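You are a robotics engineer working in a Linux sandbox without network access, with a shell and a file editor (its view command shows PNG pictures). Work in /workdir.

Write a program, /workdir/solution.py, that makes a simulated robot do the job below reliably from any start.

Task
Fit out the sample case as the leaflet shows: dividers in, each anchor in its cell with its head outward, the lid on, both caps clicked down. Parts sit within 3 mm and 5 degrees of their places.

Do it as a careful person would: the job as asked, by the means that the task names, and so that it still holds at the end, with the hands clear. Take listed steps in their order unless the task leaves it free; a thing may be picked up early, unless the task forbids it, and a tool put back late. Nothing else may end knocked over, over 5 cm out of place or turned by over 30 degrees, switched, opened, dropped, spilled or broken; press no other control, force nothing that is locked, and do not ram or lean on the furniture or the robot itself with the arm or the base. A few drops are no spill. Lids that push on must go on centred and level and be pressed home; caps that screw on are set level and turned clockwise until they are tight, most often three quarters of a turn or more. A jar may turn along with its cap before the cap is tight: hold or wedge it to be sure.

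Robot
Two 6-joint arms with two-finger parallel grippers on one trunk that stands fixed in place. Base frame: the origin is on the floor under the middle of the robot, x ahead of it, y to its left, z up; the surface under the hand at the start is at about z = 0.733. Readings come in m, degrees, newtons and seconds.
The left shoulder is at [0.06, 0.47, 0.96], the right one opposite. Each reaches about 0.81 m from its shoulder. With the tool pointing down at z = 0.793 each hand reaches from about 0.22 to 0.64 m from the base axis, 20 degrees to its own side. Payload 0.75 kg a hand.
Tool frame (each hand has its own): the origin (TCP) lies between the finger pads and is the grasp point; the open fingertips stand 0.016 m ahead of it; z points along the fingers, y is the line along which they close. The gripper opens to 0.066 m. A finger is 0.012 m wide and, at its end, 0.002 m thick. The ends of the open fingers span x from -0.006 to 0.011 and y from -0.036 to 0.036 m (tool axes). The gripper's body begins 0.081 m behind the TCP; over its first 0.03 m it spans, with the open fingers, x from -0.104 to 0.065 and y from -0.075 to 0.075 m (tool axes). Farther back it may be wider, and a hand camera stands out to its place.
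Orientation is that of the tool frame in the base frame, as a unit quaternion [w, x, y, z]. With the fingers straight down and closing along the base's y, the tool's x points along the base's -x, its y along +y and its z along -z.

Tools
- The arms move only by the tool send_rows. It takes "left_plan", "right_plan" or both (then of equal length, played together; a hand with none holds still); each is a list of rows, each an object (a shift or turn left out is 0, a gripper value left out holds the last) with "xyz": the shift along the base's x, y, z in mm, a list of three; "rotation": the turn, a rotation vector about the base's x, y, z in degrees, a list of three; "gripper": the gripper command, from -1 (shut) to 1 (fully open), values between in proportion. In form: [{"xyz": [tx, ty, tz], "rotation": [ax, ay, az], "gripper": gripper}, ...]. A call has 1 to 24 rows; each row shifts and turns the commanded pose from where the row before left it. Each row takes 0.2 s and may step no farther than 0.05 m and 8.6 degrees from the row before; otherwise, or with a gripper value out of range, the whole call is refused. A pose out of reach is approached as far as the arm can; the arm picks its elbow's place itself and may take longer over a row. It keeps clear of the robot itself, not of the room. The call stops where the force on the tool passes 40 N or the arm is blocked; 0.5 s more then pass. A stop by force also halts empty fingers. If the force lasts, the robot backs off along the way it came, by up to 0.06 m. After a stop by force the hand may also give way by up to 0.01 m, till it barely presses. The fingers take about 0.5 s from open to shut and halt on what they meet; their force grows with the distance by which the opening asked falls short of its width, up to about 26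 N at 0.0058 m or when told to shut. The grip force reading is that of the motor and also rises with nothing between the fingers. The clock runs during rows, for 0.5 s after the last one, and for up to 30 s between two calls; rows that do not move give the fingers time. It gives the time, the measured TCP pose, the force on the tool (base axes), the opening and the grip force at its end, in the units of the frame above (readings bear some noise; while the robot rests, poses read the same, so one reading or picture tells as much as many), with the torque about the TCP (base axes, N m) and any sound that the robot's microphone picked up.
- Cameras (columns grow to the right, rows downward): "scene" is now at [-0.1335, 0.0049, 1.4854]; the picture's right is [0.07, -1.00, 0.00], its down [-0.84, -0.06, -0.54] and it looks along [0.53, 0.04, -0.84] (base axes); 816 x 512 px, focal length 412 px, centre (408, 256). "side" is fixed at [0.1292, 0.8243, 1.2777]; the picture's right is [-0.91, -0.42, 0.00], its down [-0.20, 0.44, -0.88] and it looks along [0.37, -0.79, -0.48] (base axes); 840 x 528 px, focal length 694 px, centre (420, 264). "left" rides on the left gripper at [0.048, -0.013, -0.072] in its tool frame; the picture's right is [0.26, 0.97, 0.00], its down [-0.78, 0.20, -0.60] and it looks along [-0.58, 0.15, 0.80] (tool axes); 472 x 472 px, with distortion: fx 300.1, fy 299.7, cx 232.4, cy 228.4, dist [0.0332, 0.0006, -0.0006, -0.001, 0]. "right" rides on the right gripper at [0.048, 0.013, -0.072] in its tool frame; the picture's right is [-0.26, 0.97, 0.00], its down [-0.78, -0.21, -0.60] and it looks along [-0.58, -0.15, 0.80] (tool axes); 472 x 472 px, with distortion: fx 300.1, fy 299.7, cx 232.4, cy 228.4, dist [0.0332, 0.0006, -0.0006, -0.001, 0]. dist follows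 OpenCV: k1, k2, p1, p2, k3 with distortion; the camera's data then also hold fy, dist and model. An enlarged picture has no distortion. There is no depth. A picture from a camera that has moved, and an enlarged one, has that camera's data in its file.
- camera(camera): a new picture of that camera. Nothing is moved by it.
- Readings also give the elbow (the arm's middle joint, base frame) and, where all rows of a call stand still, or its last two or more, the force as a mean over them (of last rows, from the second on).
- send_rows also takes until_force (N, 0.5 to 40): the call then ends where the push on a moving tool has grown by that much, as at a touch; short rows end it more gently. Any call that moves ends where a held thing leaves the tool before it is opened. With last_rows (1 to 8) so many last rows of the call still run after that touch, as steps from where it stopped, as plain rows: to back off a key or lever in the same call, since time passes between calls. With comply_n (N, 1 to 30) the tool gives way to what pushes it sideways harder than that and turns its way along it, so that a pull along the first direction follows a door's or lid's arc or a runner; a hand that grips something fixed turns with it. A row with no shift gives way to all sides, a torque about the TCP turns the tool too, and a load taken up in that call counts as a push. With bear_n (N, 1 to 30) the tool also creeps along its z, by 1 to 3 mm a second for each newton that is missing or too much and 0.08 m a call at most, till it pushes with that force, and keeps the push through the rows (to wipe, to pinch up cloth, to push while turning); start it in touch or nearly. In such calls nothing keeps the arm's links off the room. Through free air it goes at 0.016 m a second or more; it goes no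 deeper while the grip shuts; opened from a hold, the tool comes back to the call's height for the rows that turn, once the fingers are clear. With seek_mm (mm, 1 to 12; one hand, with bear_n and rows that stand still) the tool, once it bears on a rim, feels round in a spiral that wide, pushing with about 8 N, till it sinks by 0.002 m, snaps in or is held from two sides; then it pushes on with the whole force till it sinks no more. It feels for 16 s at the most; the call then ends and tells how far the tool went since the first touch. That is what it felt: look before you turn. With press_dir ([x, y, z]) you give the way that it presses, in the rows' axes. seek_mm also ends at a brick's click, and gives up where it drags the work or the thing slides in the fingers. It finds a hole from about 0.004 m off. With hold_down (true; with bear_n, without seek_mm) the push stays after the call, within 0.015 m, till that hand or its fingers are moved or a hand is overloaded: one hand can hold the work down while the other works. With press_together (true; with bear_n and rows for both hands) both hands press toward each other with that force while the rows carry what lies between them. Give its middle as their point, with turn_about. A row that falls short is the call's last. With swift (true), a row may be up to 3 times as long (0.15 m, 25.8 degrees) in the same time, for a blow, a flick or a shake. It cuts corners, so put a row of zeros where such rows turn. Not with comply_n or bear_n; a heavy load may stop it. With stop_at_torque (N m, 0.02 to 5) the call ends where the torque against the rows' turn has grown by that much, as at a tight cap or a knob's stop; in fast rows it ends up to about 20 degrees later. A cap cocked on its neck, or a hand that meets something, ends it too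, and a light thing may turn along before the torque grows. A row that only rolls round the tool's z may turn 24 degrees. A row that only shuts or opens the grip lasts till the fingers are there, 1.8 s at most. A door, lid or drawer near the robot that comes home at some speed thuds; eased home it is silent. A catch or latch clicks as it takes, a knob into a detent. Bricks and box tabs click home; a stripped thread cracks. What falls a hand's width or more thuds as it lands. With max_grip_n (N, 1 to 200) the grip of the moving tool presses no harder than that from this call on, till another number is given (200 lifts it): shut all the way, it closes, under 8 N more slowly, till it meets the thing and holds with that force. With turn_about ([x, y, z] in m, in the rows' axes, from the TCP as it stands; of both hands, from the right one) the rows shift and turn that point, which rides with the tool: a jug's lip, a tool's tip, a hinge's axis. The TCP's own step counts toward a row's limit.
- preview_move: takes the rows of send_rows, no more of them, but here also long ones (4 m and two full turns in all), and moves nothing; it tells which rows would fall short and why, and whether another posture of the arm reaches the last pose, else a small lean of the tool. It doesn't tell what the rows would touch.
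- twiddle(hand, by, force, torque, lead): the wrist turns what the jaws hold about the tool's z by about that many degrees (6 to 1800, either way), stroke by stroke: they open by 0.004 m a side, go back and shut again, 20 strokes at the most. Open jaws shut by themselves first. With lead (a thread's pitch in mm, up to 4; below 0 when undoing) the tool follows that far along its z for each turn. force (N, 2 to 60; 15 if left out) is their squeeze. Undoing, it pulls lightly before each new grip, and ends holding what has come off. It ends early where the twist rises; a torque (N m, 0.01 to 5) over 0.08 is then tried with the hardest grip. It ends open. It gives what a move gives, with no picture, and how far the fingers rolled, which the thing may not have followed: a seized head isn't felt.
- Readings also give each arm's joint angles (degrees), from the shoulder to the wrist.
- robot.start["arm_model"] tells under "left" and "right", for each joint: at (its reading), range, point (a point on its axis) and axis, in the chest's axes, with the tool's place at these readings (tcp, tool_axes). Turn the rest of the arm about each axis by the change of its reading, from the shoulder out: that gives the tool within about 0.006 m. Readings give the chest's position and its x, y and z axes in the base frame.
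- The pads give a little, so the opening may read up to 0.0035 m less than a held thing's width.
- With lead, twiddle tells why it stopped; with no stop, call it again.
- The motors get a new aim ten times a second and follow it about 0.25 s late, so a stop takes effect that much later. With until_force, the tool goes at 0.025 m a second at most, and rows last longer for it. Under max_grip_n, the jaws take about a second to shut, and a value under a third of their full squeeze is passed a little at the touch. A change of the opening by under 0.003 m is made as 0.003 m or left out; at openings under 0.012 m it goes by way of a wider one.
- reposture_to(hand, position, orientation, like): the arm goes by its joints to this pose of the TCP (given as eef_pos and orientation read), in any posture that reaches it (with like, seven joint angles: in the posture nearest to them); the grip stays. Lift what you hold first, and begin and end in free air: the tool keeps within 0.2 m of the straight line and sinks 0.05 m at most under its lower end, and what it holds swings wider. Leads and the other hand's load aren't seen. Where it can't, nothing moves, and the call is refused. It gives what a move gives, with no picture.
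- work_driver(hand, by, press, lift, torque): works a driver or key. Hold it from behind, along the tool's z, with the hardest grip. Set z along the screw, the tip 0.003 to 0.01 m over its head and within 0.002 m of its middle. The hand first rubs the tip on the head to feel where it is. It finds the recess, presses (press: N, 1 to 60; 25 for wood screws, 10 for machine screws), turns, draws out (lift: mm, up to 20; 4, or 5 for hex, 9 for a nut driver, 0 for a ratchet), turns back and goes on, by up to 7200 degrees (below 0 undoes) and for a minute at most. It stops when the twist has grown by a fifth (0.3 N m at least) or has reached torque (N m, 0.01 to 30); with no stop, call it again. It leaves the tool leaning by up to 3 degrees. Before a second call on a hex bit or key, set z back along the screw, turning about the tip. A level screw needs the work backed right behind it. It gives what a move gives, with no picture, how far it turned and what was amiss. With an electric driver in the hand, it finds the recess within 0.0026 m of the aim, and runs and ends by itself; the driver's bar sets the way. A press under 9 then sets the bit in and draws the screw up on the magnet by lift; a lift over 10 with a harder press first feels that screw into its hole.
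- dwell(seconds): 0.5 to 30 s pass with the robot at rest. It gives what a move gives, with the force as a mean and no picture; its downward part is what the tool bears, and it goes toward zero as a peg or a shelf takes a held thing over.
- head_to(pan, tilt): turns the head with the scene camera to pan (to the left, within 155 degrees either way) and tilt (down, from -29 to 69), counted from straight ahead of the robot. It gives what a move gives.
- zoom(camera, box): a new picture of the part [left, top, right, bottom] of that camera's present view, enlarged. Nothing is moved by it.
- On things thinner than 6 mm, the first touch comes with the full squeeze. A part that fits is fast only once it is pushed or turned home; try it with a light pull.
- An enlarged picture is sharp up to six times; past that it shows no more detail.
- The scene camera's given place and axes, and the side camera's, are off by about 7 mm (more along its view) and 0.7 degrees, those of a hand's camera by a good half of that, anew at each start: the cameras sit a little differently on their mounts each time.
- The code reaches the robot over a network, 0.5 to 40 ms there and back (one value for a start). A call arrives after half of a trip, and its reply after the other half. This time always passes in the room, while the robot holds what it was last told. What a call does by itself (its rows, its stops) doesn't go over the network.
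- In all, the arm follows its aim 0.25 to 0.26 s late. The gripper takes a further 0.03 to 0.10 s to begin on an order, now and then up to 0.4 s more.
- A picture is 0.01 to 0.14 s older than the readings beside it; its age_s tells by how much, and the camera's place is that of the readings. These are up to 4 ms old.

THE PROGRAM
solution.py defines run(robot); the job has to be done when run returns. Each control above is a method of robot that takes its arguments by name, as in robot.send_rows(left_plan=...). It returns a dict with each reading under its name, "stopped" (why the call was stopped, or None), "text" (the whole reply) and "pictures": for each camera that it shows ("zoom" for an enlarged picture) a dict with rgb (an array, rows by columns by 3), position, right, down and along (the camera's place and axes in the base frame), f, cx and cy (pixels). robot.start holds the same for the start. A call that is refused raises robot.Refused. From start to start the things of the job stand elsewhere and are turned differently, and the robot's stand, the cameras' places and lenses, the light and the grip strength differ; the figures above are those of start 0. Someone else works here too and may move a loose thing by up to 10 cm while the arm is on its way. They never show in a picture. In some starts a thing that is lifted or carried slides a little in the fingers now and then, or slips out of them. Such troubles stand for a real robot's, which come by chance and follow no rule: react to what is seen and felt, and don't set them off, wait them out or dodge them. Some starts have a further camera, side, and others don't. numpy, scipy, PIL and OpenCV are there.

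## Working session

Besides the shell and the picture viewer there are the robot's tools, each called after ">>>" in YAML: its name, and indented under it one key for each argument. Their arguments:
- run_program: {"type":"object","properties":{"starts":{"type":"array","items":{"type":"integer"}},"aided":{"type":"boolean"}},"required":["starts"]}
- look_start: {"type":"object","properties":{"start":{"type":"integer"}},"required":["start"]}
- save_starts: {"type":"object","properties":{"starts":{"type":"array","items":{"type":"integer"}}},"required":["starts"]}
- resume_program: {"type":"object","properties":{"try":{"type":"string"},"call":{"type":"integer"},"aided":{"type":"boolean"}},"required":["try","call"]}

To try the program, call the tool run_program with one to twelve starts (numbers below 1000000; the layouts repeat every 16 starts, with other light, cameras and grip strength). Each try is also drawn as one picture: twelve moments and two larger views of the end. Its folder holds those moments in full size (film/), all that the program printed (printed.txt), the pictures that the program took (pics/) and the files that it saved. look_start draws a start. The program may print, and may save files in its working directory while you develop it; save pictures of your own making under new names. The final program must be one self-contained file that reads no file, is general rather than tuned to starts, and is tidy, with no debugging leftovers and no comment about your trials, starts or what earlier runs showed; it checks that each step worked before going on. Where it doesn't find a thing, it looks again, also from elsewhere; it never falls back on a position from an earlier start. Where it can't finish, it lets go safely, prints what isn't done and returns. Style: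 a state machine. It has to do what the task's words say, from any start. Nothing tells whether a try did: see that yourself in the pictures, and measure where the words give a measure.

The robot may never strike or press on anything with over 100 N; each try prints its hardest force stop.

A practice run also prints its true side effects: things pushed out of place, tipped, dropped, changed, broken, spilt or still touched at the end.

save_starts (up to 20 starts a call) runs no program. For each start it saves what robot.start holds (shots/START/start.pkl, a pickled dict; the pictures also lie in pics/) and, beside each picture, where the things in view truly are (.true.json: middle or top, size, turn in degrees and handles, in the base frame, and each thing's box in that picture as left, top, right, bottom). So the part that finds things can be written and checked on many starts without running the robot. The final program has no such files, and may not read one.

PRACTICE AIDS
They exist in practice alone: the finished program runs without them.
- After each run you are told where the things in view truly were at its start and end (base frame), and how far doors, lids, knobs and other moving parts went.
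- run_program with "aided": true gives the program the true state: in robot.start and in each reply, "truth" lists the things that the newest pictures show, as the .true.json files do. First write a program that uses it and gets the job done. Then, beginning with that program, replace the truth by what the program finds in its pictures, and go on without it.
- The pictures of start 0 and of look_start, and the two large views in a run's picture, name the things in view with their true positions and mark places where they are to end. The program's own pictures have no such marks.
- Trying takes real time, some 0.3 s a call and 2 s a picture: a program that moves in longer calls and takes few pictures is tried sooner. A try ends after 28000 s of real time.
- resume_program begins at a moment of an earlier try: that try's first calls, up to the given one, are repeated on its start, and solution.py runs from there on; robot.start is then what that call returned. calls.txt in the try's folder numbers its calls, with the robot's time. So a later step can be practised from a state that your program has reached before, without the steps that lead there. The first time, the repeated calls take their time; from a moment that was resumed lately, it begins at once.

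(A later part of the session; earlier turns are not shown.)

```bash
cd /workdir && cat src/60_arm.py && cat tmp/common.py && cat dev.py
```

```text
# ----------------------------------------------------------------------------------------------- arms

PINCH = shift(5.4, 0, FINGERTIP)  # the point between the fingertips, in the tool's frame
MAX_CORRECTION = spread(2.5, 2.5, 2.5, 0.8, 0.8, 0.8)  # how far a hand may be from where its calibration puts it
FIRST_GAIN = 0.9  # the share of a miss that is made up for while the commanded pose is known only roughly


class Setback(Exception):
    """A step has not worked out."""


class Link:
    """The robot's controls, its latest readings, and how many caps it has heard click home and not pop off."""

    def __init__(self, robot):
        self.robot, self.readings, self.clicks = robot, robot.start, 0

    def act(self, control, **arguments):
        try:
            self.readings = getattr(self.robot, control)(**arguments)
        except self.robot.Refused as refusal:
            raise Setback(f"{control} was refused: {refusal}") from refusal
        heard = str(self.readings.get("heard"))
        self.clicks += heard.count("snap") + heard.count("click") - heard.count("pop")
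        return self.readings

    def picture(self, camera, part=None):
        """A picture without distortion of a camera's whole view, or of a part of it."""
        height, width = self.robot.start["pictures"][camera]["rgb"].shape[:2]
        return self.robot.zoom(camera=camera, box=part or [0, 0, width, height])["pictures"]["zoom"]


class Drive:
    """Takes an arm's joints to given angles in spite of their sag and friction."""

    FRICTION = np.array([0.23, 0.71, 0.41, 0.07, 0.06, 0.30]) * DEG
    STIFFNESS = np.array([43, 265, 227, 10, 37, 10]) * 1000  # N mm per radian

    def __init__(self, link, side):
        self.link, self.side, self.chain = link, side, Chain(link.robot.start, side)
        self.command, self.gain = self.command_for(self.joints()), FIRST_GAIN

    def reading(self, name):
        return np.array(self.link.readings[f"{self.side}_{name}"])

    def pose(self):
        return pose_of(self.reading("eef_pos") * 1000,
                       Rotation.from_quat(np.roll(self.reading("orientation"), -1)).as_matrix())

    def joints(self):
        return self.chain.refine(self.pose(), self.reading("joint angles")[JOINTS] * DEG)

    def command_for(self, joints, heading=0.0):
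        """The pose to ask for so that the joints, coming along with the given signs, stop at these angles."""
        pose, rates = self.chain.forward(joints)
        hand = WRIST_BEHIND * np.cross(rates[3:].T, pose[:3, 2])[:, 2] / 300
        wrist = rates[2] / 300 - hand
        sag = [0, 0.833 * wrist[1] - 0.342 * wrist[2] + 0.103 * hand[1] - 0.175,
               0.601 * wrist[2] + 0.442 * hand[2] + 0.06, 0.74 * hand[3], 0, 0]
        return self.chain.forward(joints + np.array(sag) * DEG + heading * self.FRICTION)[0]

    def rows_to(self, command):
        step, self.command = difference(command, self.command), command
        count = int(max(norm(step[:3]) / 48, norm(step[3:]) / (8.4 * DEG))) + 1
        return [{"xyz": (step[:3] / count).tolist(), "rotation": (step[3:] / count / DEG).tolist()}
                for _ in range(count)]

    def rows_along(self, path):
        reached, heading, rows = self.joints(), np.zeros(6), []
        for joints in path:
            moving = np.abs(joints - reached) > 0.03 * DEG
            heading, reached = np.where(moving, np.sign(joints - reached), heading), np.where(moving, joints, reached)
            rows += self.rows_to(self.command_for(joints, heading))
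        return rows

    def send(self, rows, **options):
        """Plays the rows. Where they end early, the commanded pose is known only roughly afterwards."""
        for first in range(0, len(rows), 24):
            reply = self.link.act("send_rows", **{f"{self.side}_plan": rows[first:first + 24]}, **options)
            reason = reply["stopped"] or ("out of reach" if "out of reach" in reply["text"] else None)
            if reason:
                self.command, self.gain = self.pose(), FIRST_GAIN
                raise Setback(f"the {self.side} arm stopped: {reason}")

    def trim(self, wanted):
        """Learns from the miss at the end of a move through free air."""
        miss = difference(self.pose(), self.chain.forward(wanted)[0])
        limit = spread(16, 16, 16, 3, 3, 3) * self.gain ** 2
        self.command = moved(self.command, np.clip(miss * self.gain, -limit, limit))
        self.gain = max(0.25, self.gain * 0.7)


class Arm:
    """An arm with its hand and camera, steered in the table's frame."""

    def __init__(self, link, side):
        self.link, self.side, self.sign = link, side, 1 if side == "left" else -1
        self.drive = Drive(link, side)
        self.calibration, self.correction = Calibration(self.drive.chain), np.zeros(6)
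        self.hand, self.forearm = Body("hand", palm_shape()), Body("forearm", forearm_shape())
        self.fingers = [Body("finger", finger_shape(k, UNKNOWN, 1.0), parent=self.hand) for k in (-1, 1)]
        self.bodies = [self.hand, self.forearm] + self.fingers
        picture = link.picture(side)
        self.camera = Camera(side, picture, inverse(self.drive.pose()) @ given_pose(picture), self.hand)
        self.plan, self.grip, self.calibrated = None, Frame(PINCH, self.hand), False
        self.update()

    @property
    def chain(self):
        return self.calibration.chain

    @property
    def gap(self):
        return float(self.drive.reading("finger_gap")) * 1000

    @property
    def held(self):
        return self.plan.part if self.plan else None

    def feels(self, width):
        """Whether the shut fingers have stopped on something that wide."""
        return max(0.8, width - 4.5) < self.gap < width + 2

    def pinches(self):
        return self.gap > 0.8 and self.drive.reading("finger_force") > 5

    def update(self):
        self.hand.pose = moved(self.chain.forward(self.drive.joints())[0], self.correction)
        for k, finger in zip((-1, 1), self.fingers):
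            finger.pose = shift(y=k * self.gap / 2)
        wrist = wrist_of(self.hand.pose)
        back = unit(self.drive.reading("elbow") * 1000 - USUAL_TABLE_HEIGHT * UP - wrist)
        self.forearm.pose = shift(*wrist) @ turn(z=bearing(back)) @ turn(y=-np.arcsin(back[2]))

    def seen_at(self, covariance):
        """Takes over the hand's pose as just fitted, as far as the joints' readings allow.

        With a covariance, in the hand's axes, the pose is trusted enough to learn from it.
        """
        joints, axes = self.drive.joints(), block_diag(self.hand.pose[:3, :3], self.hand.pose[:3, :3])
        if covariance is not None:
            self.calibration.learn(joints, self.hand.pose, axes @ covariance @ axes.T)
        miss, grip = difference(self.hand.pose, self.chain.forward(joints)[0]), self.grip.world()
        self.correction = miss / max(1, np.abs(miss / MAX_CORRECTION).max())
        self.update()
        self.grip.place(grip, self.hand)

    def view(self, points=None):
        """The whole view of the hand's camera, or a close-up of some points."""
        part = None if points is None else self.camera.box_around(points)
        return View(self.camera, self.link.picture(self.side, part))

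    def within_reach(self, pose):
        """The pose, drawn toward the shoulder if the arm would have to stretch out for it."""
        inward = unit((self.chain.shoulder - wrist_of(pose)) * [1, 1, 0])
        return shift(*inward * max(0, self.chain.stretch(pose) - 594)) @ pose

    def path(self, goals, pace, start=None):
        """Joint angles, one set for each row, on straight lines through the goals, slowing down at each."""
        path = [self.drive.joints() if start is None else self.chain.solve(start)]
        for goal in (moved(goal, -self.correction) for goal in goals):
            first, last = path[-1], self.chain.solve(goal)
            origin = self.chain.forward(first)[0]
            way = difference(goal, origin)
            count = int(max(norm(way[:3]) / pace, max(norm(way[3:]), abs(last - first)[5]) / (5.5 * DEG))) + 2
            for share in (1 - np.cos(np.pi * np.arange(1, count) / count)) / 2:
                joints = first + (last - first) * share
                pose = pose_of(origin[:3, 3] + way[:3] * share, self.chain.forward(joints)[0][:3, :3])
                path.append(self.chain.solve(pose) if self.chain.stretch(pose) < 595 else joints)
            path.append(last)
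        return path[1:]

    def level_stops(self, start, end, depth=2):
        """Waypoints between two poses, with which a leaning hand does not tip its load as it turns."""
        axes = self.chain.forward((self.chain.solve(start) + self.chain.solve(end)) / 2)[0][:3, :3]
        tip = np.cross(axes @ unit(start[2, :3] + end[2, :3]), UP)
        middle = self.within_reach(pose_of((start + end)[:3, 3] / 2, rotation(unit(tip) * np.arcsin(norm(tip))) @ axes))
        if not depth or norm(tip) < 0.1 or self.chain.strain(middle) > 1.5:
            return []
        return [*self.level_stops(start, middle, depth - 1), middle, *self.level_stops(middle, end, depth - 1)]

    def go(self, *goals, gap=None, pace=28, free=True):
        """Moves the hand through the goals, by about pace mm a row. free tells that it will touch nothing."""
        path = self.path(goals, pace)
        rows = self.drive.rows_along(path) + [{}, {}]
        if gap is not None:
            rows[0]["gripper"] = 2 * gap / FULL_GAP - 1
        self.play(rows)
        if free:
            self.drive.trim(path[-1])

    def is_at(self, goal, points, tolerance):
        """Whether points of the hand's frame are within the tolerance (level, upright) of their places at the goal."""
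        miss = apply(self.hand.pose, points) - apply(goal, points)
        return np.linalg.norm(miss[:, :2], axis=1).max() < tolerance[0] and np.abs(miss[:, 2]).max() < tolerance[1]

    def settle(self, goal, points, tolerance):
        """Goes to a goal nearby, with a few more tries if the readings show a miss."""
        for _ in range(4):
            self.go(goal, pace=6)
            if self.is_at(goal, points, tolerance):
                return
        if not self.is_at(goal, [PINCH[:3, 3]], np.add(tolerance, 5)):
            raise Setback(f"the {self.side} hand is held back")

    def press(self, force):
        """Presses straight down with the fingertips, by about force N, and eases off."""
        joints = self.drive.joints()
        pose, rates = self.drive.chain.forward(joints)
        give = rates.T @ np.r_[-UP, np.cross(pose[:3, :3] @ PINCH[:3, 3], -UP)] / Drive.STIFFNESS
        forces = np.linspace(0, force, int(force / 2.5) + 2)
        for stroke, heading in ((forces, np.sign(give)), (forces[::-2], 0.0), ([0], 0.0)):
            self.play([row for step in stroke
                       for row in self.drive.rows_to(self.drive.command_for(joints + give * step, heading))] + [{}])

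    def dipped(self, joints, depth):
        """The joint angles after the shoulder alone has lowered the hand by that much."""
        return joints - np.eye(6)[1] * depth / self.chain.forward(joints)[1][2, 1]

    def stroke(self, depth, way):
        """Dips the fingertips and sweeps them along a short level way.

        The shoulder alone dips and the wrist alone sweeps, so the other joints' friction does not spoil the way.
        """
        start = self.drive.joints()
        pose, rates = self.chain.forward(start)
        sweep = np.r_[0, 0, 0, np.linalg.solve(rates[3:, 3:], np.cross(pose[:3, 2], way) / (WRIST_BEHIND + FINGERTIP))]
        down = self.dipped(start, depth)
        self.play(self.drive.rows_along([*np.linspace(start, down, 5), down, *np.linspace(down, down + sweep, 6)]))

    def ease_off(self):
        """Lifts the fingertips slowly off what they have stroked."""
        pressing, clear = (self.dipped(self.drive.joints(), depth) for depth in (2, -7))
        self.play(self.drive.rows_along([pressing, *np.linspace(pressing, clear, 17)]) + [{}, {}])

    def hold(self, plan):
        """From now on the part, as the fingers have centred it, moves with the hand by way of a grip that may slide."""
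        part = plan.part
        self.plan, self.grip.pose = plan, PINCH
        part.pose, part.parent = inverse(part.hand_at(plan.grasp) @ PINCH) @ part.world(), self.grip

    def rise(self, height):
        goal = self.within_reach(raised(self.hand.pose, height))
        self.go(goal, pace=8, free=False)
        shortfall = goal[2, 3] - self.hand.pose[2, 3]
        if shortfall > (height - 3 if self.held else height / 2):
            raise Setback(f"the {self.side} hand does not come free")
        if abs(shortfall) > 4:
            self.drive.gain = FIRST_GAIN

    def set_gap(self, gap):
        self.play([{"gripper": min(2 * gap / FULL_GAP - 1, 1)}, {}])

    def play(self, rows, **options):
        try:
            self.drive.send(rows, **options)
        finally:
            self.update()

    def park_pose(self):
        """Out of the way, with the camera looking across the table between the open fingers."""
        return shift(290, self.sign * 520, 300) @ downward(self.sign * 108 * DEG)

    def find_camera(self, views):
        """Measures where the camera sits on the hand, from how it sees the fingers before different backgrounds."""
        fingers = [Body("finger", finger_shape(k, BLACK), shift(y=k * self.gap / 2), self.hand) for k in (-1, 1)]
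        given, results = self.camera.pose, []
        for offset in sorted(itertools.product((0, -11, 11, -22, 22), (0, -11, 11, -22, 22), (0, -14, 14)), key=norm):
            self.camera.pose = given @ shift(*offset)
            Fit(views, fingers, fingers, {self.camera: spread(8, 8, 8)}, 12)
            fit = Fit(views, fingers, fingers, {self.camera: spread(3, 3, 3, 0.17, 0.17, 0.17)}, 4)
            results.append((fit.share(), self.camera.pose))
            if fit.share() > 0.65:
                break
        share, self.camera.pose = max(results, key=first)
        if share < 0.25:
            self.camera.pose = given
            raise Setback(f"the {self.side} camera does not see the fingers")



def _look(s,f,arm,part=None):
    say('look',arm.side[0],part.name if part else '',*['%.2f'%v for v in [f.share(p,c) for p in (None,part) for c in (arm.camera,s.camera,s.arms[arm is s.arms[0]].camera)]],'dh',(difference(arm.hand.pose,s._h)/U).round(1),*(('grip',(difference(arm.grip.pose,PINCH)/U).round(1)) if arm.held else ())); overlay(f,'')
hook(Bench,'look',after=_look,before=lambda s,arm,part=None:setattr(s,'_h',arm.hand.pose))
if "QUIET" not in globals(): hook(Arm,"go",after=lambda s,r,*g,**k:say('  go',g[-1][:3,3].round(0),'miss',(difference(s.hand.pose,g[-1])/U).round(1)))
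hook(Arm,'set_gap',after=lambda s,r,g:say('  gap',round(g,1),'->',round(s.gap,1),s.drive.reading('finger_force')))
if "QUIET" not in globals(): hook(Arm,"press",after=lambda s,r,g:say('  pressed',g,r,s.hand.pose[:3,3],[(np.array(l[2][s.side+'_eef_pos'])*1000).round(1).tolist() for l in RB.log[-3:]],RB.log[-3][2][s.side+'_force']))
hook(Worker,'sink',after=lambda s,r,p,*h:say('  sink',h,s.miss(p).round(1).ravel()))
def true_of(part):
    if not RB.truth: return
    C=tpose(RB.truth['wooden sample case']); C[2,3]=RB.truth['wooden sample case']['foot_top_z'][0]*1000
    T=RB.whites if 'long' in part.name else [RB.truth.get({'cross divider':'red cross divider'}.get(part.name,part.name))]
    if T[0] is None: return
    me=apply(inverse(B.case.world()),part.middle()); L=min((inverse(C)@tpose(t) for t in T),key=lambda L:norm(L[:3,3]-me))
    return min(((L[:3,3]-apply(s,(part.shape.low+part.shape.high)/2)).round(1) for s in part.seats),key=norm)
def seen_of(p): return min((p.miss(s) for s in p.seats),key=norm).round(1).ravel() if p.parent is B.case and p.found else None
hook(Worker,'seat',after=lambda s,r,p:say('SEATED',p.part.name,seen_of(p.part),'true',true_of(p.part),'roll %.0f'%(roll_of(p.part.world())/DEG)),before=lambda s,p:say('SEAT',p.part.name,p.arm.side,(np.arcsin(p.part.hand_at(p.grasp)[2,:2])/DEG).round(),'roll %.0f'%(roll_of(p.part.world())/DEG)))
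hook(Worker,'set_aside',before=lambda s,p:say('ASIDE',p.part.name,p.arm.side,p.part.middle().round(),(np.arcsin(p.part.hand_at(p.grasp)[2,:2])/DEG).round(),p.target[:3,3].round(),'roll %.0f'%(roll_of(p.part.world())/DEG)),after=lambda s,r,p:say('LAID',p.part.name,(difference(inverse(p.target)@p.part.world(),np.eye(4))/U).round(1)))
hook(Worker,'slide_case',before=lambda s,p:say('SLIDE',p.arm.side,p.grasp.pose[:3,3].round(),len(p.target),[(*t[:2,3].round().tolist(),round(yaw_of(t)/DEG)) for t in (p.target[0],p.target[-1])]))
for _n in ('roll_to_centre','push_outward'): hook(Worker,_n,before=lambda s,p:setattr(s,'_o',(p.part.off_centre().round(1),true_of(p.part))),after=lambda s,r,p:say('ROLLED',p.part.name,p.arm.side,p.grasp.gap,*s._o,'->',Anchor.off_centre(p.part).round(1),true_of(p.part)))
hook(Worker,'click_down',after=lambda s,r,p:say('CLICKED',p.part.name,p.arm.side,r,seen_of(p.part)))
hook(Bench,'survey',before=lambda s:snap(s,'survey'),after=lambda s,r:say('SURVEY missing',[p.name for p in s.parts if not p.known()],'case',s.case.pose[:2,3].round(),round(yaw_of(s.case.pose)/DEG),s.label_seen,RB.truth.get('wooden sample case',{}).get('yaw')))
def _insp(s,r,**k):
    A=[a for a in s.anchors if a.seated()]
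    if A: say('INSPECT x',np.array([a.off_centre()[0] for a in A]).round(1),'y',np.array([a.off_centre()[1] for a in A]).round(1),'not seated',[p.name for p in s.kit if not p.seated()][:4],*[seen_of(p) for p in s.kit[-3:] if p.parent is s.case])
    if A and RB.truth: say('   TRUE x',np.array([true_of(a)[0] for a in A]),'y',np.array([true_of(a)[1] for a in A]))
hook(Bench,'inspect',before=lambda s,**k:snap(s,'inspect'),after=_insp)
hook(Bench,'search',before=lambda s,a:snap(s,'search',a.side),after=lambda s,r,a:say('SEARCH',a.side,'missing',[p.name for p in s.parts if not p.known()]))
def _init(s,r,rb):
    global B,P,W,J
    J,B,P,W=s,s.bench,s.planner,s.worker
hook(Job,'__init__',after=_init)
hook(Job,'run',after=lambda s,r:say('RESULT undone',[p.name for p in s.undone()]))

# ------------------------------------------------------------------------------- development only
import pickle as _pk, time as _time, traceback as _tb, sys as _sys
np.set_printoptions(precision=2, suppress=True, linewidth=220)
U = spread(1, 1, 1, 1, 1, 1)
class Log:
    def __init__(s, robot):
        s.r = robot; s.log = [('start', {}, s.strip(robot.start))]; s.start = robot.start; s.Refused = robot.Refused; s.last = robot.start; s.tag = ''; s.truth = {}; s.note(robot.start)
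    def note(s, r):
        T = r.get('truth') or []
        for t in T:
            if 'white' not in t['name']: s.truth[t['name']] = t
        s.whites = [t for t in T if 'white' in t['name']] or getattr(s, 'whites', [])
    def strip(s, r):
        o = {k: v for k, v in r.items() if k != 'pictures'}
        o['pictures'] = {c: {**{k: v for k, v in p.items() if k != 'rgb'}, 'shape': p['rgb'].shape} for c, p in r.get('pictures', {}).items()}
        return o
    def __getattr__(s, n):
        def f(**k):
            t = _time.time()
            r = getattr(s.r, n)(**k)
            o = s.strip(r); o['wall'] = _time.time() - t; o['tag'] = s.tag
            s.log.append((n, k, o))
            if 'left_eef_pos' in r: s.last = r
            if r.get('pictures'): s.note(r)
            for l in r['text'].split('\n'):
                if 'sound' in l.lower() or 'heard' in l.lower(): say('   SOUND', l)
            if r.get('stopped'): say('   STOPPED', r['stopped'])
            return r
        return f
    def save(s): _pk.dump(s.log, open('log.pkl', 'wb'))
def say(*a): print('%4d %4.0f' % (len(RB.log) - 1, RB.last['time']), *a)
def overlay(fit, name):
    ims = []
    for view in dict.fromkeys(o.view for o in fit.outlines):
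        im = np.uint8(np.clip(view.rgb[..., ::-1] * 1.25, 0, 255)).copy()
        for o in fit.outlines:
            if o.view is view:
                for p, m in zip(view.project(apply(o.body.world(), o.points)), o.misfit):
                    cv2.circle(im, (int(p[0] * 8), int(p[1] * 8)), 6, (0, 255, 0) if abs(m) < 1.5 else (255, 0, 255), -1, cv2.LINE_AA, 3)
        ims.append(cv2.copyMakeBorder(im, 0, 512 - len(im), 0, 0, cv2.BORDER_CONSTANT))
    if ims: cv2.imwrite('o%04d%s.jpg' % (len(RB.log) - 1, name), np.hstack(ims), [cv2.IMWRITE_JPEG_QUALITY, 80])
def tpose(t): return shift(*np.array(t['centre']) * 1000) @ turn(z=t['yaw'] * DEG)
def hook(cls, name, after=None, before=None):
    real = getattr(cls, name)
    def f(self, *a, **k):
        if before: before(self, *a, **k)
        r = real(self, *a, **k)
        if after: after(self, r, *a, **k)
        return r
    setattr(cls, name, f)
def compare(bench):
    if not RB.truth: return
    P = [(a, RB.truth[a.name]) for a in bench.anchors if a.found and a.name in RB.truth]
    A = np.array([a.world()[:2, 3] for a, t in P]) @ [1, 1j]; B = np.array([t['centre'][:2] for a, t in P]) @ [1000, 1000j]
    r = np.sum((A - A.mean()) * np.conj(B - B.mean())); r /= abs(r)
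    say('vs truth: mm', np.abs(A - A.mean() - (B - B.mean()) * r).round(1), 'deg', np.array([wrap(yaw_of(a.world()) - np.angle(r) - t['yaw'] * DEG) / DEG for a, t in P]).round(0))
_real_run = globals().get('run')
def run(robot):
    global RB
    RB = Log(robot); t = _time.time(); c = _time.process_time()
    try: (globals().get('main') or _real_run)(RB)
    except Exception: print('CRASH'); _tb.print_exc(file=_sys.stdout)
    say('END wall %.0f cpu %.0f' % (_time.time() - t, _time.process_time() - c))
    RB.save(); print('\n' * 3 + ' ' * 2500)
def frames_of(b):
    F = {p.name: p for p in b.parts}; F['scene'] = b.camera; F['platform'] = b.platform
    for a in b.arms: F.update({a.side + k: getattr(a, k) for k in ('hand', 'forearm', 'camera', 'grip')}); F.update({a.side + 'f%d' % i: f for i, f in enumerate(a.fingers)})
    return F
def snap(b, *what):
    F = frames_of(b); N = {id(f): n for n, f in F.items()}
    RB.log[-1][2].setdefault('snap', []).append(dict(what=what, frames={n: (f.pose, N.get(id(f.parent)), getattr(f, 'found', None), getattr(f, "last_tint", None)) for n, f in F.items()},
        arms={a.side: (a.calibration.errors, a.calibration.covariance, a.correction, N.get(id(a.held))) for a in b.arms}, table=b.table))
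hook(Bench, 'look', before=lambda s, arm, part=None, *a, **k: snap(s, 'look', arm.side, part and part.name, a, k))
```

```bash
cd /workdir && cat src/10_head.py && cat src/70_parts.py
```

```text
"""Fits out the anchor sample case: dividers, anchors, lid and caps.

Every part has a small solid model. Its outline is fitted to the camera pictures, which gives the poses of
the parts and of the hands in one table-level frame. The soft arms are steered by those poses.
Lengths are in mm; angles are in radians unless a name or docstring says degrees.
"""
import collections
import contextlib
import copy
import itertools

import cv2
import numpy as np
from scipy.linalg import block_diag
from scipy.optimize import linear_sum_assignment
from scipy.spatial import ConvexHull
from scipy.spatial.transform import Rotation

# ---------------------------------------------------------------------------------------------- poses

DEG = np.pi / 180
UP = np.array([0.0, 0.0, 1.0])


def pose_of(position=(0, 0, 0), axes=None):
    pose = np.eye(4)
    pose[:3, 3] = position
    if axes is not None:
        pose[:3, :3] = axes
    return pose


def shift(x=0.0, y=0.0, z=0.0):
    return pose_of((x, y, z))


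def rotation(vector):
    return cv2.Rodrigues(np.array(vector, float))[0]


def turn(x=0.0, y=0.0, z=0.0):
    return pose_of(axes=rotation((x, y, z)))


def rotvec(axes):
    return Rotation.from_matrix(axes[:3, :3]).as_rotvec()


def inverse(pose):
    return pose_of(-pose[:3, :3].T @ pose[:3, 3], pose[:3, :3].T)


def apply(pose, points):
    return np.asarray(points, float) @ pose[:3, :3].T + pose[:3, 3]


def difference(goal, pose):
    """The shift and the turn, both in the outer axes, that take pose to goal."""
    return np.r_[goal[:3, 3] - pose[:3, 3], rotvec(goal[:3, :3] @ pose[:3, :3].T)]


def moved(pose, step):
    """The counterpart of difference: moved(pose, difference(goal, pose)) is goal."""
    return pose_of(pose[:3, 3] + step[:3], rotation(step[3:]) @ pose[:3, :3])


def raised(pose, height):
    return shift(z=height) @ pose


def bearing(vector):
    return np.arctan2(vector[1], vector[0])


def yaw_of(pose):
    return bearing(pose[:2, 0])


def roll_of(pose):
    return np.arctan2(pose[2, 1], pose[2, 2])


def flat(pose):
    """The pose, let down level onto the table."""
    return shift(*pose[:2, 3]) @ turn(z=yaw_of(pose))


def wrap(angle):
    return (angle + np.pi) % (2 * np.pi) - np.pi


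def norm(vector):
    return float(np.linalg.norm(vector))


def unit(vector):
    return np.asarray(vector, float) / max(norm(vector), 1e-12)


def first(entry):
    return entry[0]


def spread(x=0.0, y=0.0, z=0.0, rx=0.0, ry=0.0, rz=0.0):
    """Standard deviations or tolerances of a pose, given in mm and degrees."""
    return np.array([x, y, z, rx * DEG, ry * DEG, rz * DEG])


class Frame:
    """A pose that is counted from a parent frame, or from the table if it has none."""

    def __init__(self, pose=None, parent=None):
        self.pose = np.eye(4) if pose is None else pose
        self.parent = parent

    def world(self):
        return self.pose if self.parent is None else self.parent.world() @ self.pose

    def place(self, world, parent=None):
        self.parent = parent
        self.pose = world if parent is None else inverse(parent.world()) @ world

    @contextlib.contextmanager
    def imagined_at(self, world):
        pose, parent = self.pose, self.parent
        self.place(world)
        yield
        self.pose, self.parent = pose, parent

    def level_axes(self):
        """Takes a small shift and turn in the frame's own axes to a step, as nudge takes it."""
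        world = self.world()
        axes = (turn(z=-yaw_of(world)) @ world)[:3, :3]
        return block_diag(axes, np.linalg.inv(np.column_stack([[1, 0, 0], axes[1], axes[2]])))

    def nudge(self, step):
        """Shifts the frame ahead, to its left and straight up, and changes its roll, pitch and yaw."""
        world = self.world()
        level = turn(z=yaw_of(world))[:3, :3]
        self.place(moved(world, np.r_[level @ step[:3], level @ [0, *step[4:]]]) @ turn(x=step[3]), self.parent)

    def lineage(self):
        return [self] + ([] if self.parent is None else self.parent.lineage())


# ---------------------------------------------------------------------------------------------- parts

HALF_TURN = turn(z=np.pi)
QUARTER_TURNS = [turn(z=k * np.pi / 2) for k in range(4)]
SLIDES = [spread(x=-5), spread(x=5)]
CELL_LEANS = (0, -9, 9, -17, 17, -24, 24, -32)  # degrees by which a hand may lean along a cell
ANY_COLOUR = range(WOOD, PAPER)

Grasp = collections.namedtuple("Grasp", "pose width gap cost")
Grasp.__doc__ = "The hand's pose in a part's frame, the part's width there, the opening to come with, and a handicap."


def pinch(point, yaw, lean=0, depth=3.0):
    """The hand's pose with its fingertips a little past a point, leaning about the line along which it closes.

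    The angles are in degrees.
    """
    return shift(*point) @ downward(yaw * DEG, lean * DEG) @ shift(z=depth) @ inverse(PINCH)


def perches_on(heights, half_length):
    """The steps that lift each end of a part by one of the heights."""
    return [spread(z=(a + b) / 2, ry=(a - b) / (2 * half_length) / DEG) for a in heights for b in heights]


def slips_by(depths, swing):
    """The steps by which a part may slide along, sink by one of the depths and turn by up to swing degrees."""
    ways = itertools.product((0, -11, 11), depths, range(-swing, swing + 1, 8))
    return [spread(x=x, z=-depth, ry=angle) for x, depth, angle in sorted(ways, key=norm)[1:]]


class Part(Body):
    """A thing on the table. Its pose counts only while it is found, and so is the thing that it lies in.

    pattern, height and turns tell how to search an overview for it, lies how it may rest on a spot found so,
    and proof what share of its outline has to show there.
    seats are the poses in the case in which it is where it belongs; entry is the height over a seat at which it
    begins to go in, and slack how far the fingers open to leave it there.
    play is how far a look may correct its pose, and twist how far it may correct its roll between the fingers.
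    strays are the ways in which it may have shifted unseen, perches those in which it may have stuck over its seat,
    and slips those in which it may have moved in a hand.
    """

    pattern, height, turns, lies, proof = None, 0, 36, [np.eye(4)], 0.5
    seats, symmetries, entry, slack = [], [np.eye(4)], 0, 14
    play, twist, strays, perches, slips = spread(0.5, 0.5, rz=0.5), spread(), SLIDES, [], []

    def __init__(self, name, shape):
        super().__init__(name, shape)
        self.found = False
        self.bounds = Shape([(UNKNOWN, box(*zip(shape.low, shape.high)))]).wireframe(15)

    def known(self):
        return all(frame.found for frame in self.lineage() if isinstance(frame, Part))

    def middle(self):
        return apply(self.world(), (self.shape.low + self.shape.high) / 2)

    def corners(self, margin=0.0):
        return apply(self.world(), box(*zip(self.shape.low - margin, self.shape.high + margin)))

    def ends(self):
        """The points of the part that must be right when it goes into its seat."""
        return np.array([[self.shape.low[0], 0, 0], [self.shape.high[0], 0, 0]])

    def miss(self, seat):
        """How far the ends of a part that lies in the case are from their places in a seat."""
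        return min((apply(self.pose, self.ends()) - apply(seat @ symmetry, self.ends())
                    for symmetry in self.symmetries), key=norm)

    def in_case(self):
        return isinstance(self.parent, Case) and self.found

    def sits_in(self, seat):
        return self.in_case() and np.abs(self.miss(seat)).max() < 2.6

    def seated(self):
        return any(self.sits_in(seat) for seat in self.seats)

    def stance(self):
        """The frame in which its grasps are given."""
        return self.world()

    def grasps(self, final):
        """The ways to take it: for putting it into its seat if final, else for setting it down elsewhere."""
        return []

    def suits(self, hand, leeway=0):
        """Whether a hand that grips it in that pose can put it into its seat, with some degrees of leeway."""
        return True

    def hand_at(self, grasp):
        return self.stance() @ grasp.pose

    def hand_for(self, target, hand, final):
        """Where a hand that holds the part has to go so that the part comes to a target."""
        return target @ inverse(self.world()) @ hand


class Leaflet(Part):
    pattern = [(ANY_COLOUR, [patch(222, 40)])]
    lies = [turn(z=k * np.pi / 2) @ shift(x=-40) for k in (-1, 1)]


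class Case(Part):
    pattern, height, lies = [((FELT,), [patch(CASE_X - 14, CASE_Y - 14)])], 21, QUARTER_TURNS

    def grasps(self, final):
        spots = [((x, k * (CASE_Y - WALL / 2)), 0) for x in (-80, -50, -20, 20, 50, 80) for k in (-1, 1)]
        spots += [((k * (CASE_X - WALL / 2), y), 90) for y in (-66, -38, 38, 66) for k in (-1, 1)]
        return [Grasp(pinch((*point, RIM - depth), yaw + flip, lean), WALL, gap, abs(lean) / 100 + cost)
                for point, yaw in spots for flip in (0, 180) for lean in (0, -12, 12, -25, 25, -38)
                for depth, gap, cost in ((15, 26, 0), (5, 18, 1.5))]

    @staticmethod
    def viewpoints():
        """The poses of an open hand in which its camera looks into all the cells."""
        return [Grasp(side @ shift(55 - 5.5 * lean, 0, 290) @ downward(0, lean * DEG), 0, FULL_GAP, abs(lean) / 100)
                for side in (np.eye(4), HALF_TURN) for lean in (0, 10, -10, -20)]

    @staticmethod
    def distances(points):
        """How far points of the case's frame lie outside its outline, seen from above."""
        sizes = np.abs(points[..., :2])
        return np.minimum(*[np.linalg.norm(np.maximum(sizes - half, 0), axis=-1)
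                            for half in ([CASE_X, CASE_Y], [LID_X, 12])])


class Rack(Part):
    pattern = [((RED,), [patch(CROSS_HALF, 9, y=-52)]), ((WHITE,), [patch(LONG_HALF, 48, y=13)])]
    height, lies = 22, QUARTER_TURNS


class Divider(Part):
    symmetries, entry = [np.eye(4), HALF_TURN], RIM - FLOOR
    height, proof, slips = DIVIDER_HEIGHT / 2, 0.7, slips_by((0, 8, 16), 40)

    def __init__(self, rack, slot):
        self.cross = slot == 0
        if self.cross:
            super().__init__("cross divider", divider_shape(RED, CROSS_HALF, GROOVES, True))
            self.seats = [shift(z=FLOOR) @ turn(z=np.pi / 2)]
        else:
            super().__init__(f"long divider {slot}", divider_shape(WHITE, LONG_HALF, (0.0,), False))
            self.seats = [shift(y=y, z=FLOOR) for y in GROOVES]
        self.pose, self.parent, self.found = shift(y=RACK_PITCH * (slot - 2), z=RACK_FLOOR), rack, True
        self.pattern = [(self.shape.colours[:1], [patch(self.shape.high[0], 6)])]
        self.perches = perches_on((0, 8, 16, 24, 30), self.shape.high[0])

    @property
    def play(self):
        return Part.play if self.parent is None else spread(0.5, 0.1, rx=0.3, rz=0.05)

    def grasps(self, final):
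        return [Grasp(pinch((x, 0, DIVIDER_HEIGHT - 11), yaw, lean), 3, 17, abs(lean) / 60 + abs(x) / 100)
                for x in ((0, -36, 36) if self.cross else (-20, 20, -40, 40))
                for yaw in (0, 180) for lean in (0, -10, 10, -20, 20, -30)]


class Anchor(Part):
    height, turns, proof = 10, 24, 0.6
    entry, slack, slips = RIM - FLOOR, 3.2, slips_by([0], 24)
    perches = [spread(y=y, z=z, ry=k * z) for y in (-4, 4) for z, k in ((0, 0), (10, -1), (10, 1))]

    # The rolls, in degrees, in which it is sought. It is set aside with the first and seated with the last:
    # a hook that lies flat would roll away at the least jolt, so it gets its heavy side turned down.
    ROLLS = {"eye": (0, -60, 60, 0), "hook": (-55, 0, -180, -125, -90)}

    FLAT = 30  # the roll from one flat of the washer's rim, on which it can rest, to the next
    HEAD = box(range(24, 49), range(-13, 14), [0])  # the points at which the kinds differ

    def __init__(self, metal, head):
        super().__init__(f"{METAL_NAME[metal]} {head} anchor", anchor_shape(metal, head))
        self.metal, self.pattern = metal, [((metal,), [patch(46, 4.5)])]
        self.round, self.lopsided, rolls = head not in self.ROLLS, head == "hook", self.ROLLS.get(head, [0])
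        self.play, self.twist = spread(0.5, 0.5, rx=0 if self.round else 1, rz=0.5), spread(rx=4 * self.lopsided)
        self.strays = SLIDES + [spread(y=y, rx=0 if self.round else -5 * y) for y in (-5, 5)]
        self.washer = WASHER_AT[head]
        self.waist = min(0, self.washer - 21)  # where it is best taken
        self.lies = [side @ lying_anchor(head, roll)
                     for roll in dict.fromkeys(rolls) for side in (np.eye(4), HALF_TURN)]
        outward = turn(z=np.pi * (CELL_X[metal] < 0))
        self.seats = [shift(CELL_X[metal], CELL_Y[head], FLOOR) @ outward @ lying_anchor(head, rolls[-1])]

    def sits_in(self, seat):
        return self.in_case() and np.all(np.abs(self.miss(seat)) < [9, 13, 5])

    def off_centre(self):
        """How far it lies from the middle of its cell: toward its head, and across the case."""
        return self.miss(self.seats[0]).mean(axis=0)[:2] * [np.sign(CELL_X[self.metal]), 1]

    def stance(self):
        return self.world() @ turn(x=-roll_of(self.world()))

    def to_roll(self, target):
        """By how many degrees it is to be rolled on its way to a target, so that it lands there without rolling."""
        angle = 0 if self.round else wrap(roll_of(target) - roll_of(self.world())) / DEG
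        return angle if self.lopsided else self.FLAT * round(angle / self.FLAT)

    def tilt_at(self, target, hand):
        """How far a hand that grips it in that pose will be tilted about its axis when it is at a target."""
        grasp = inverse(self.world()) @ hand
        return wrap(roll_of(target) - np.arctan2(-grasp[1, 2], -grasp[2, 2]))

    def suits(self, hand, leeway=0):
        return not self.lopsided or abs(self.tilt_at(self.seats[0], hand)) < (9 + leeway) * DEG

    def grasps(self, final):
        """The hand may be tilted about the anchor's axis: to get at it, or to roll it on the way.

        A hook is best taken so that the fingers don't hide its bow from the hand's camera.
        """
        to_roll = self.to_roll((self.seats if final else self.lies)[0])
        if not final:
            tilts = range(-40, 41, 10) if self.round else range(-45, 46, 5)
            ways = (0, -20, self.washer - 16 - self.waist), range(-54, 37, 6), tilts
        elif self.round:
            ways = [0], CELL_LEANS, (0, -self.FLAT, self.FLAT)
        else:
            ways = [0], CELL_LEANS, [np.clip(-to_roll, -37, 37)] if abs(to_roll) < 41 else []
        return [Grasp(turn(x=tilt * DEG) @ pinch((self.waist + x, 0, 0), yaw, lean, 3.5 - abs(tilt) / 30),
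                      2 * SLEEVE_RADIUS, 30 - abs(tilt) / 4,
                      abs(lean) / 100 + max(abs(tilt), abs(tilt + to_roll)) / 30 + abs(x) / 60
                      + self.lopsided * yaw / 500)
                for yaw, x, lean, tilt in itertools.product((0, 180), *ways)]

    @staticmethod
    def touches(x, gap):
        """The ways to set the fingertips, that far apart, astride its sleeve."""
        height = np.sqrt(SLEEVE_RADIUS ** 2 - gap ** 2 / 4)
        return [Grasp(pinch((x, 0, height + 5 * np.sin(abs(lean) * DEG)), yaw, lean, 0), 0, gap, abs(lean) / 40)
                for yaw in (0, 180) for lean in CELL_LEANS]

    def hand_for(self, target, hand, final):
        """The anchor is rolled on from its target as far as it takes to spare the hand a needless or a great tilt.

        A round one has to come down on a flat. A hook will roll back by itself, so it is shifted as well.
        """
        tilt, limit = self.tilt_at(target, hand), 0 if final or self.round else 30 * DEG
        roll = np.clip(tilt, -limit, limit) - tilt
        if self.round and not final:
            roll = self.FLAT * DEG * round(roll / DEG / self.FLAT)
        way = np.cross(target[:3, 0], UP) * np.clip(roll * self.lies[0][2, 3], -2, 2) * self.lopsided
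        return shift(*way) @ target @ turn(x=roll) @ inverse(self.world()) @ hand


class Lid(Part):
    pattern = [((RED,), [patch(LID_X, 2, y=k * (LID_Y - 4)) for k in (-1, 1)]
                + [patch(2, LID_Y, x=k * (LID_X - 4)) for k in (-1, 1)])]
    height, turns = 3, 90
    pane = Shape([(UNKNOWN, box((0.5 - LID_X, LID_X - 0.5), (0.5 - LID_Y, LID_Y - 0.5), (0.5, LID_PANE - 0.1)))])
    seats, symmetries, entry, slack = [shift(z=RIM)], [np.eye(4), HALF_TURN], PIN_TOP - RIM, 18
    perches, slips = perches_on((0, PIN_TOP - RIM), PIN_X), slips_by((0, 7), 16)

    def grasps(self, final):
        ways = [(90, 2 * HANDLE_X, 32, 0), (0, 2 * HANDLE_Y, FULL_GAP, 1)]
        return [Grasp(pinch((0, 0, HANDLE_TOP - 9), yaw + flip, lean), width, gap, cost + abs(lean) / 60)
                for yaw, width, gap, cost in ways for flip in (0, 180) for lean in range(-48, 37, 6)]


class Cap(Part):
    pattern, height, turns = [((BLACK,), [lathe([(0, 8)], 2)])], 10, 1
    seats = [shift(x=k * PIN_X, z=RIM + LID_PANE) for k in (-1, 1)]
    symmetries, entry = [turn(z=yaw * DEG) for yaw in range(0, 360, 30)], PIN_TOP - RIM - LID_PANE
    play, perches = spread(0.5, 0.5), [spread(z=z) for z in (0, 5, 10)]

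    def ends(self):
        return np.array([[0, 0, 0], [0, 0, 10]])

    def sits_in(self, seat):
        return self.in_case() and np.all(np.abs(self.miss(seat)) < [3.5, 3.5, 9])

    def grasps(self, final):
        return [Grasp(pinch((0, 0, 10), yaw, lean), 2 * CAP_RADIUS, 36, abs(lean) / 50)
                for yaw in range(0, 360, 15) for lean in ((0, -12, 12, -24) if final else range(-55, 41, 5))]

    def touches(self):
        """The ways to put the fingertips on top of it."""
        return [Grasp(pinch((0, 0, CAP_HEIGHT), yaw, lean, depth=0), 0, 0, abs(lean) / 15)
                for yaw in range(0, 360, 15) for lean in (0, -10, 10, -20, 20)]
```

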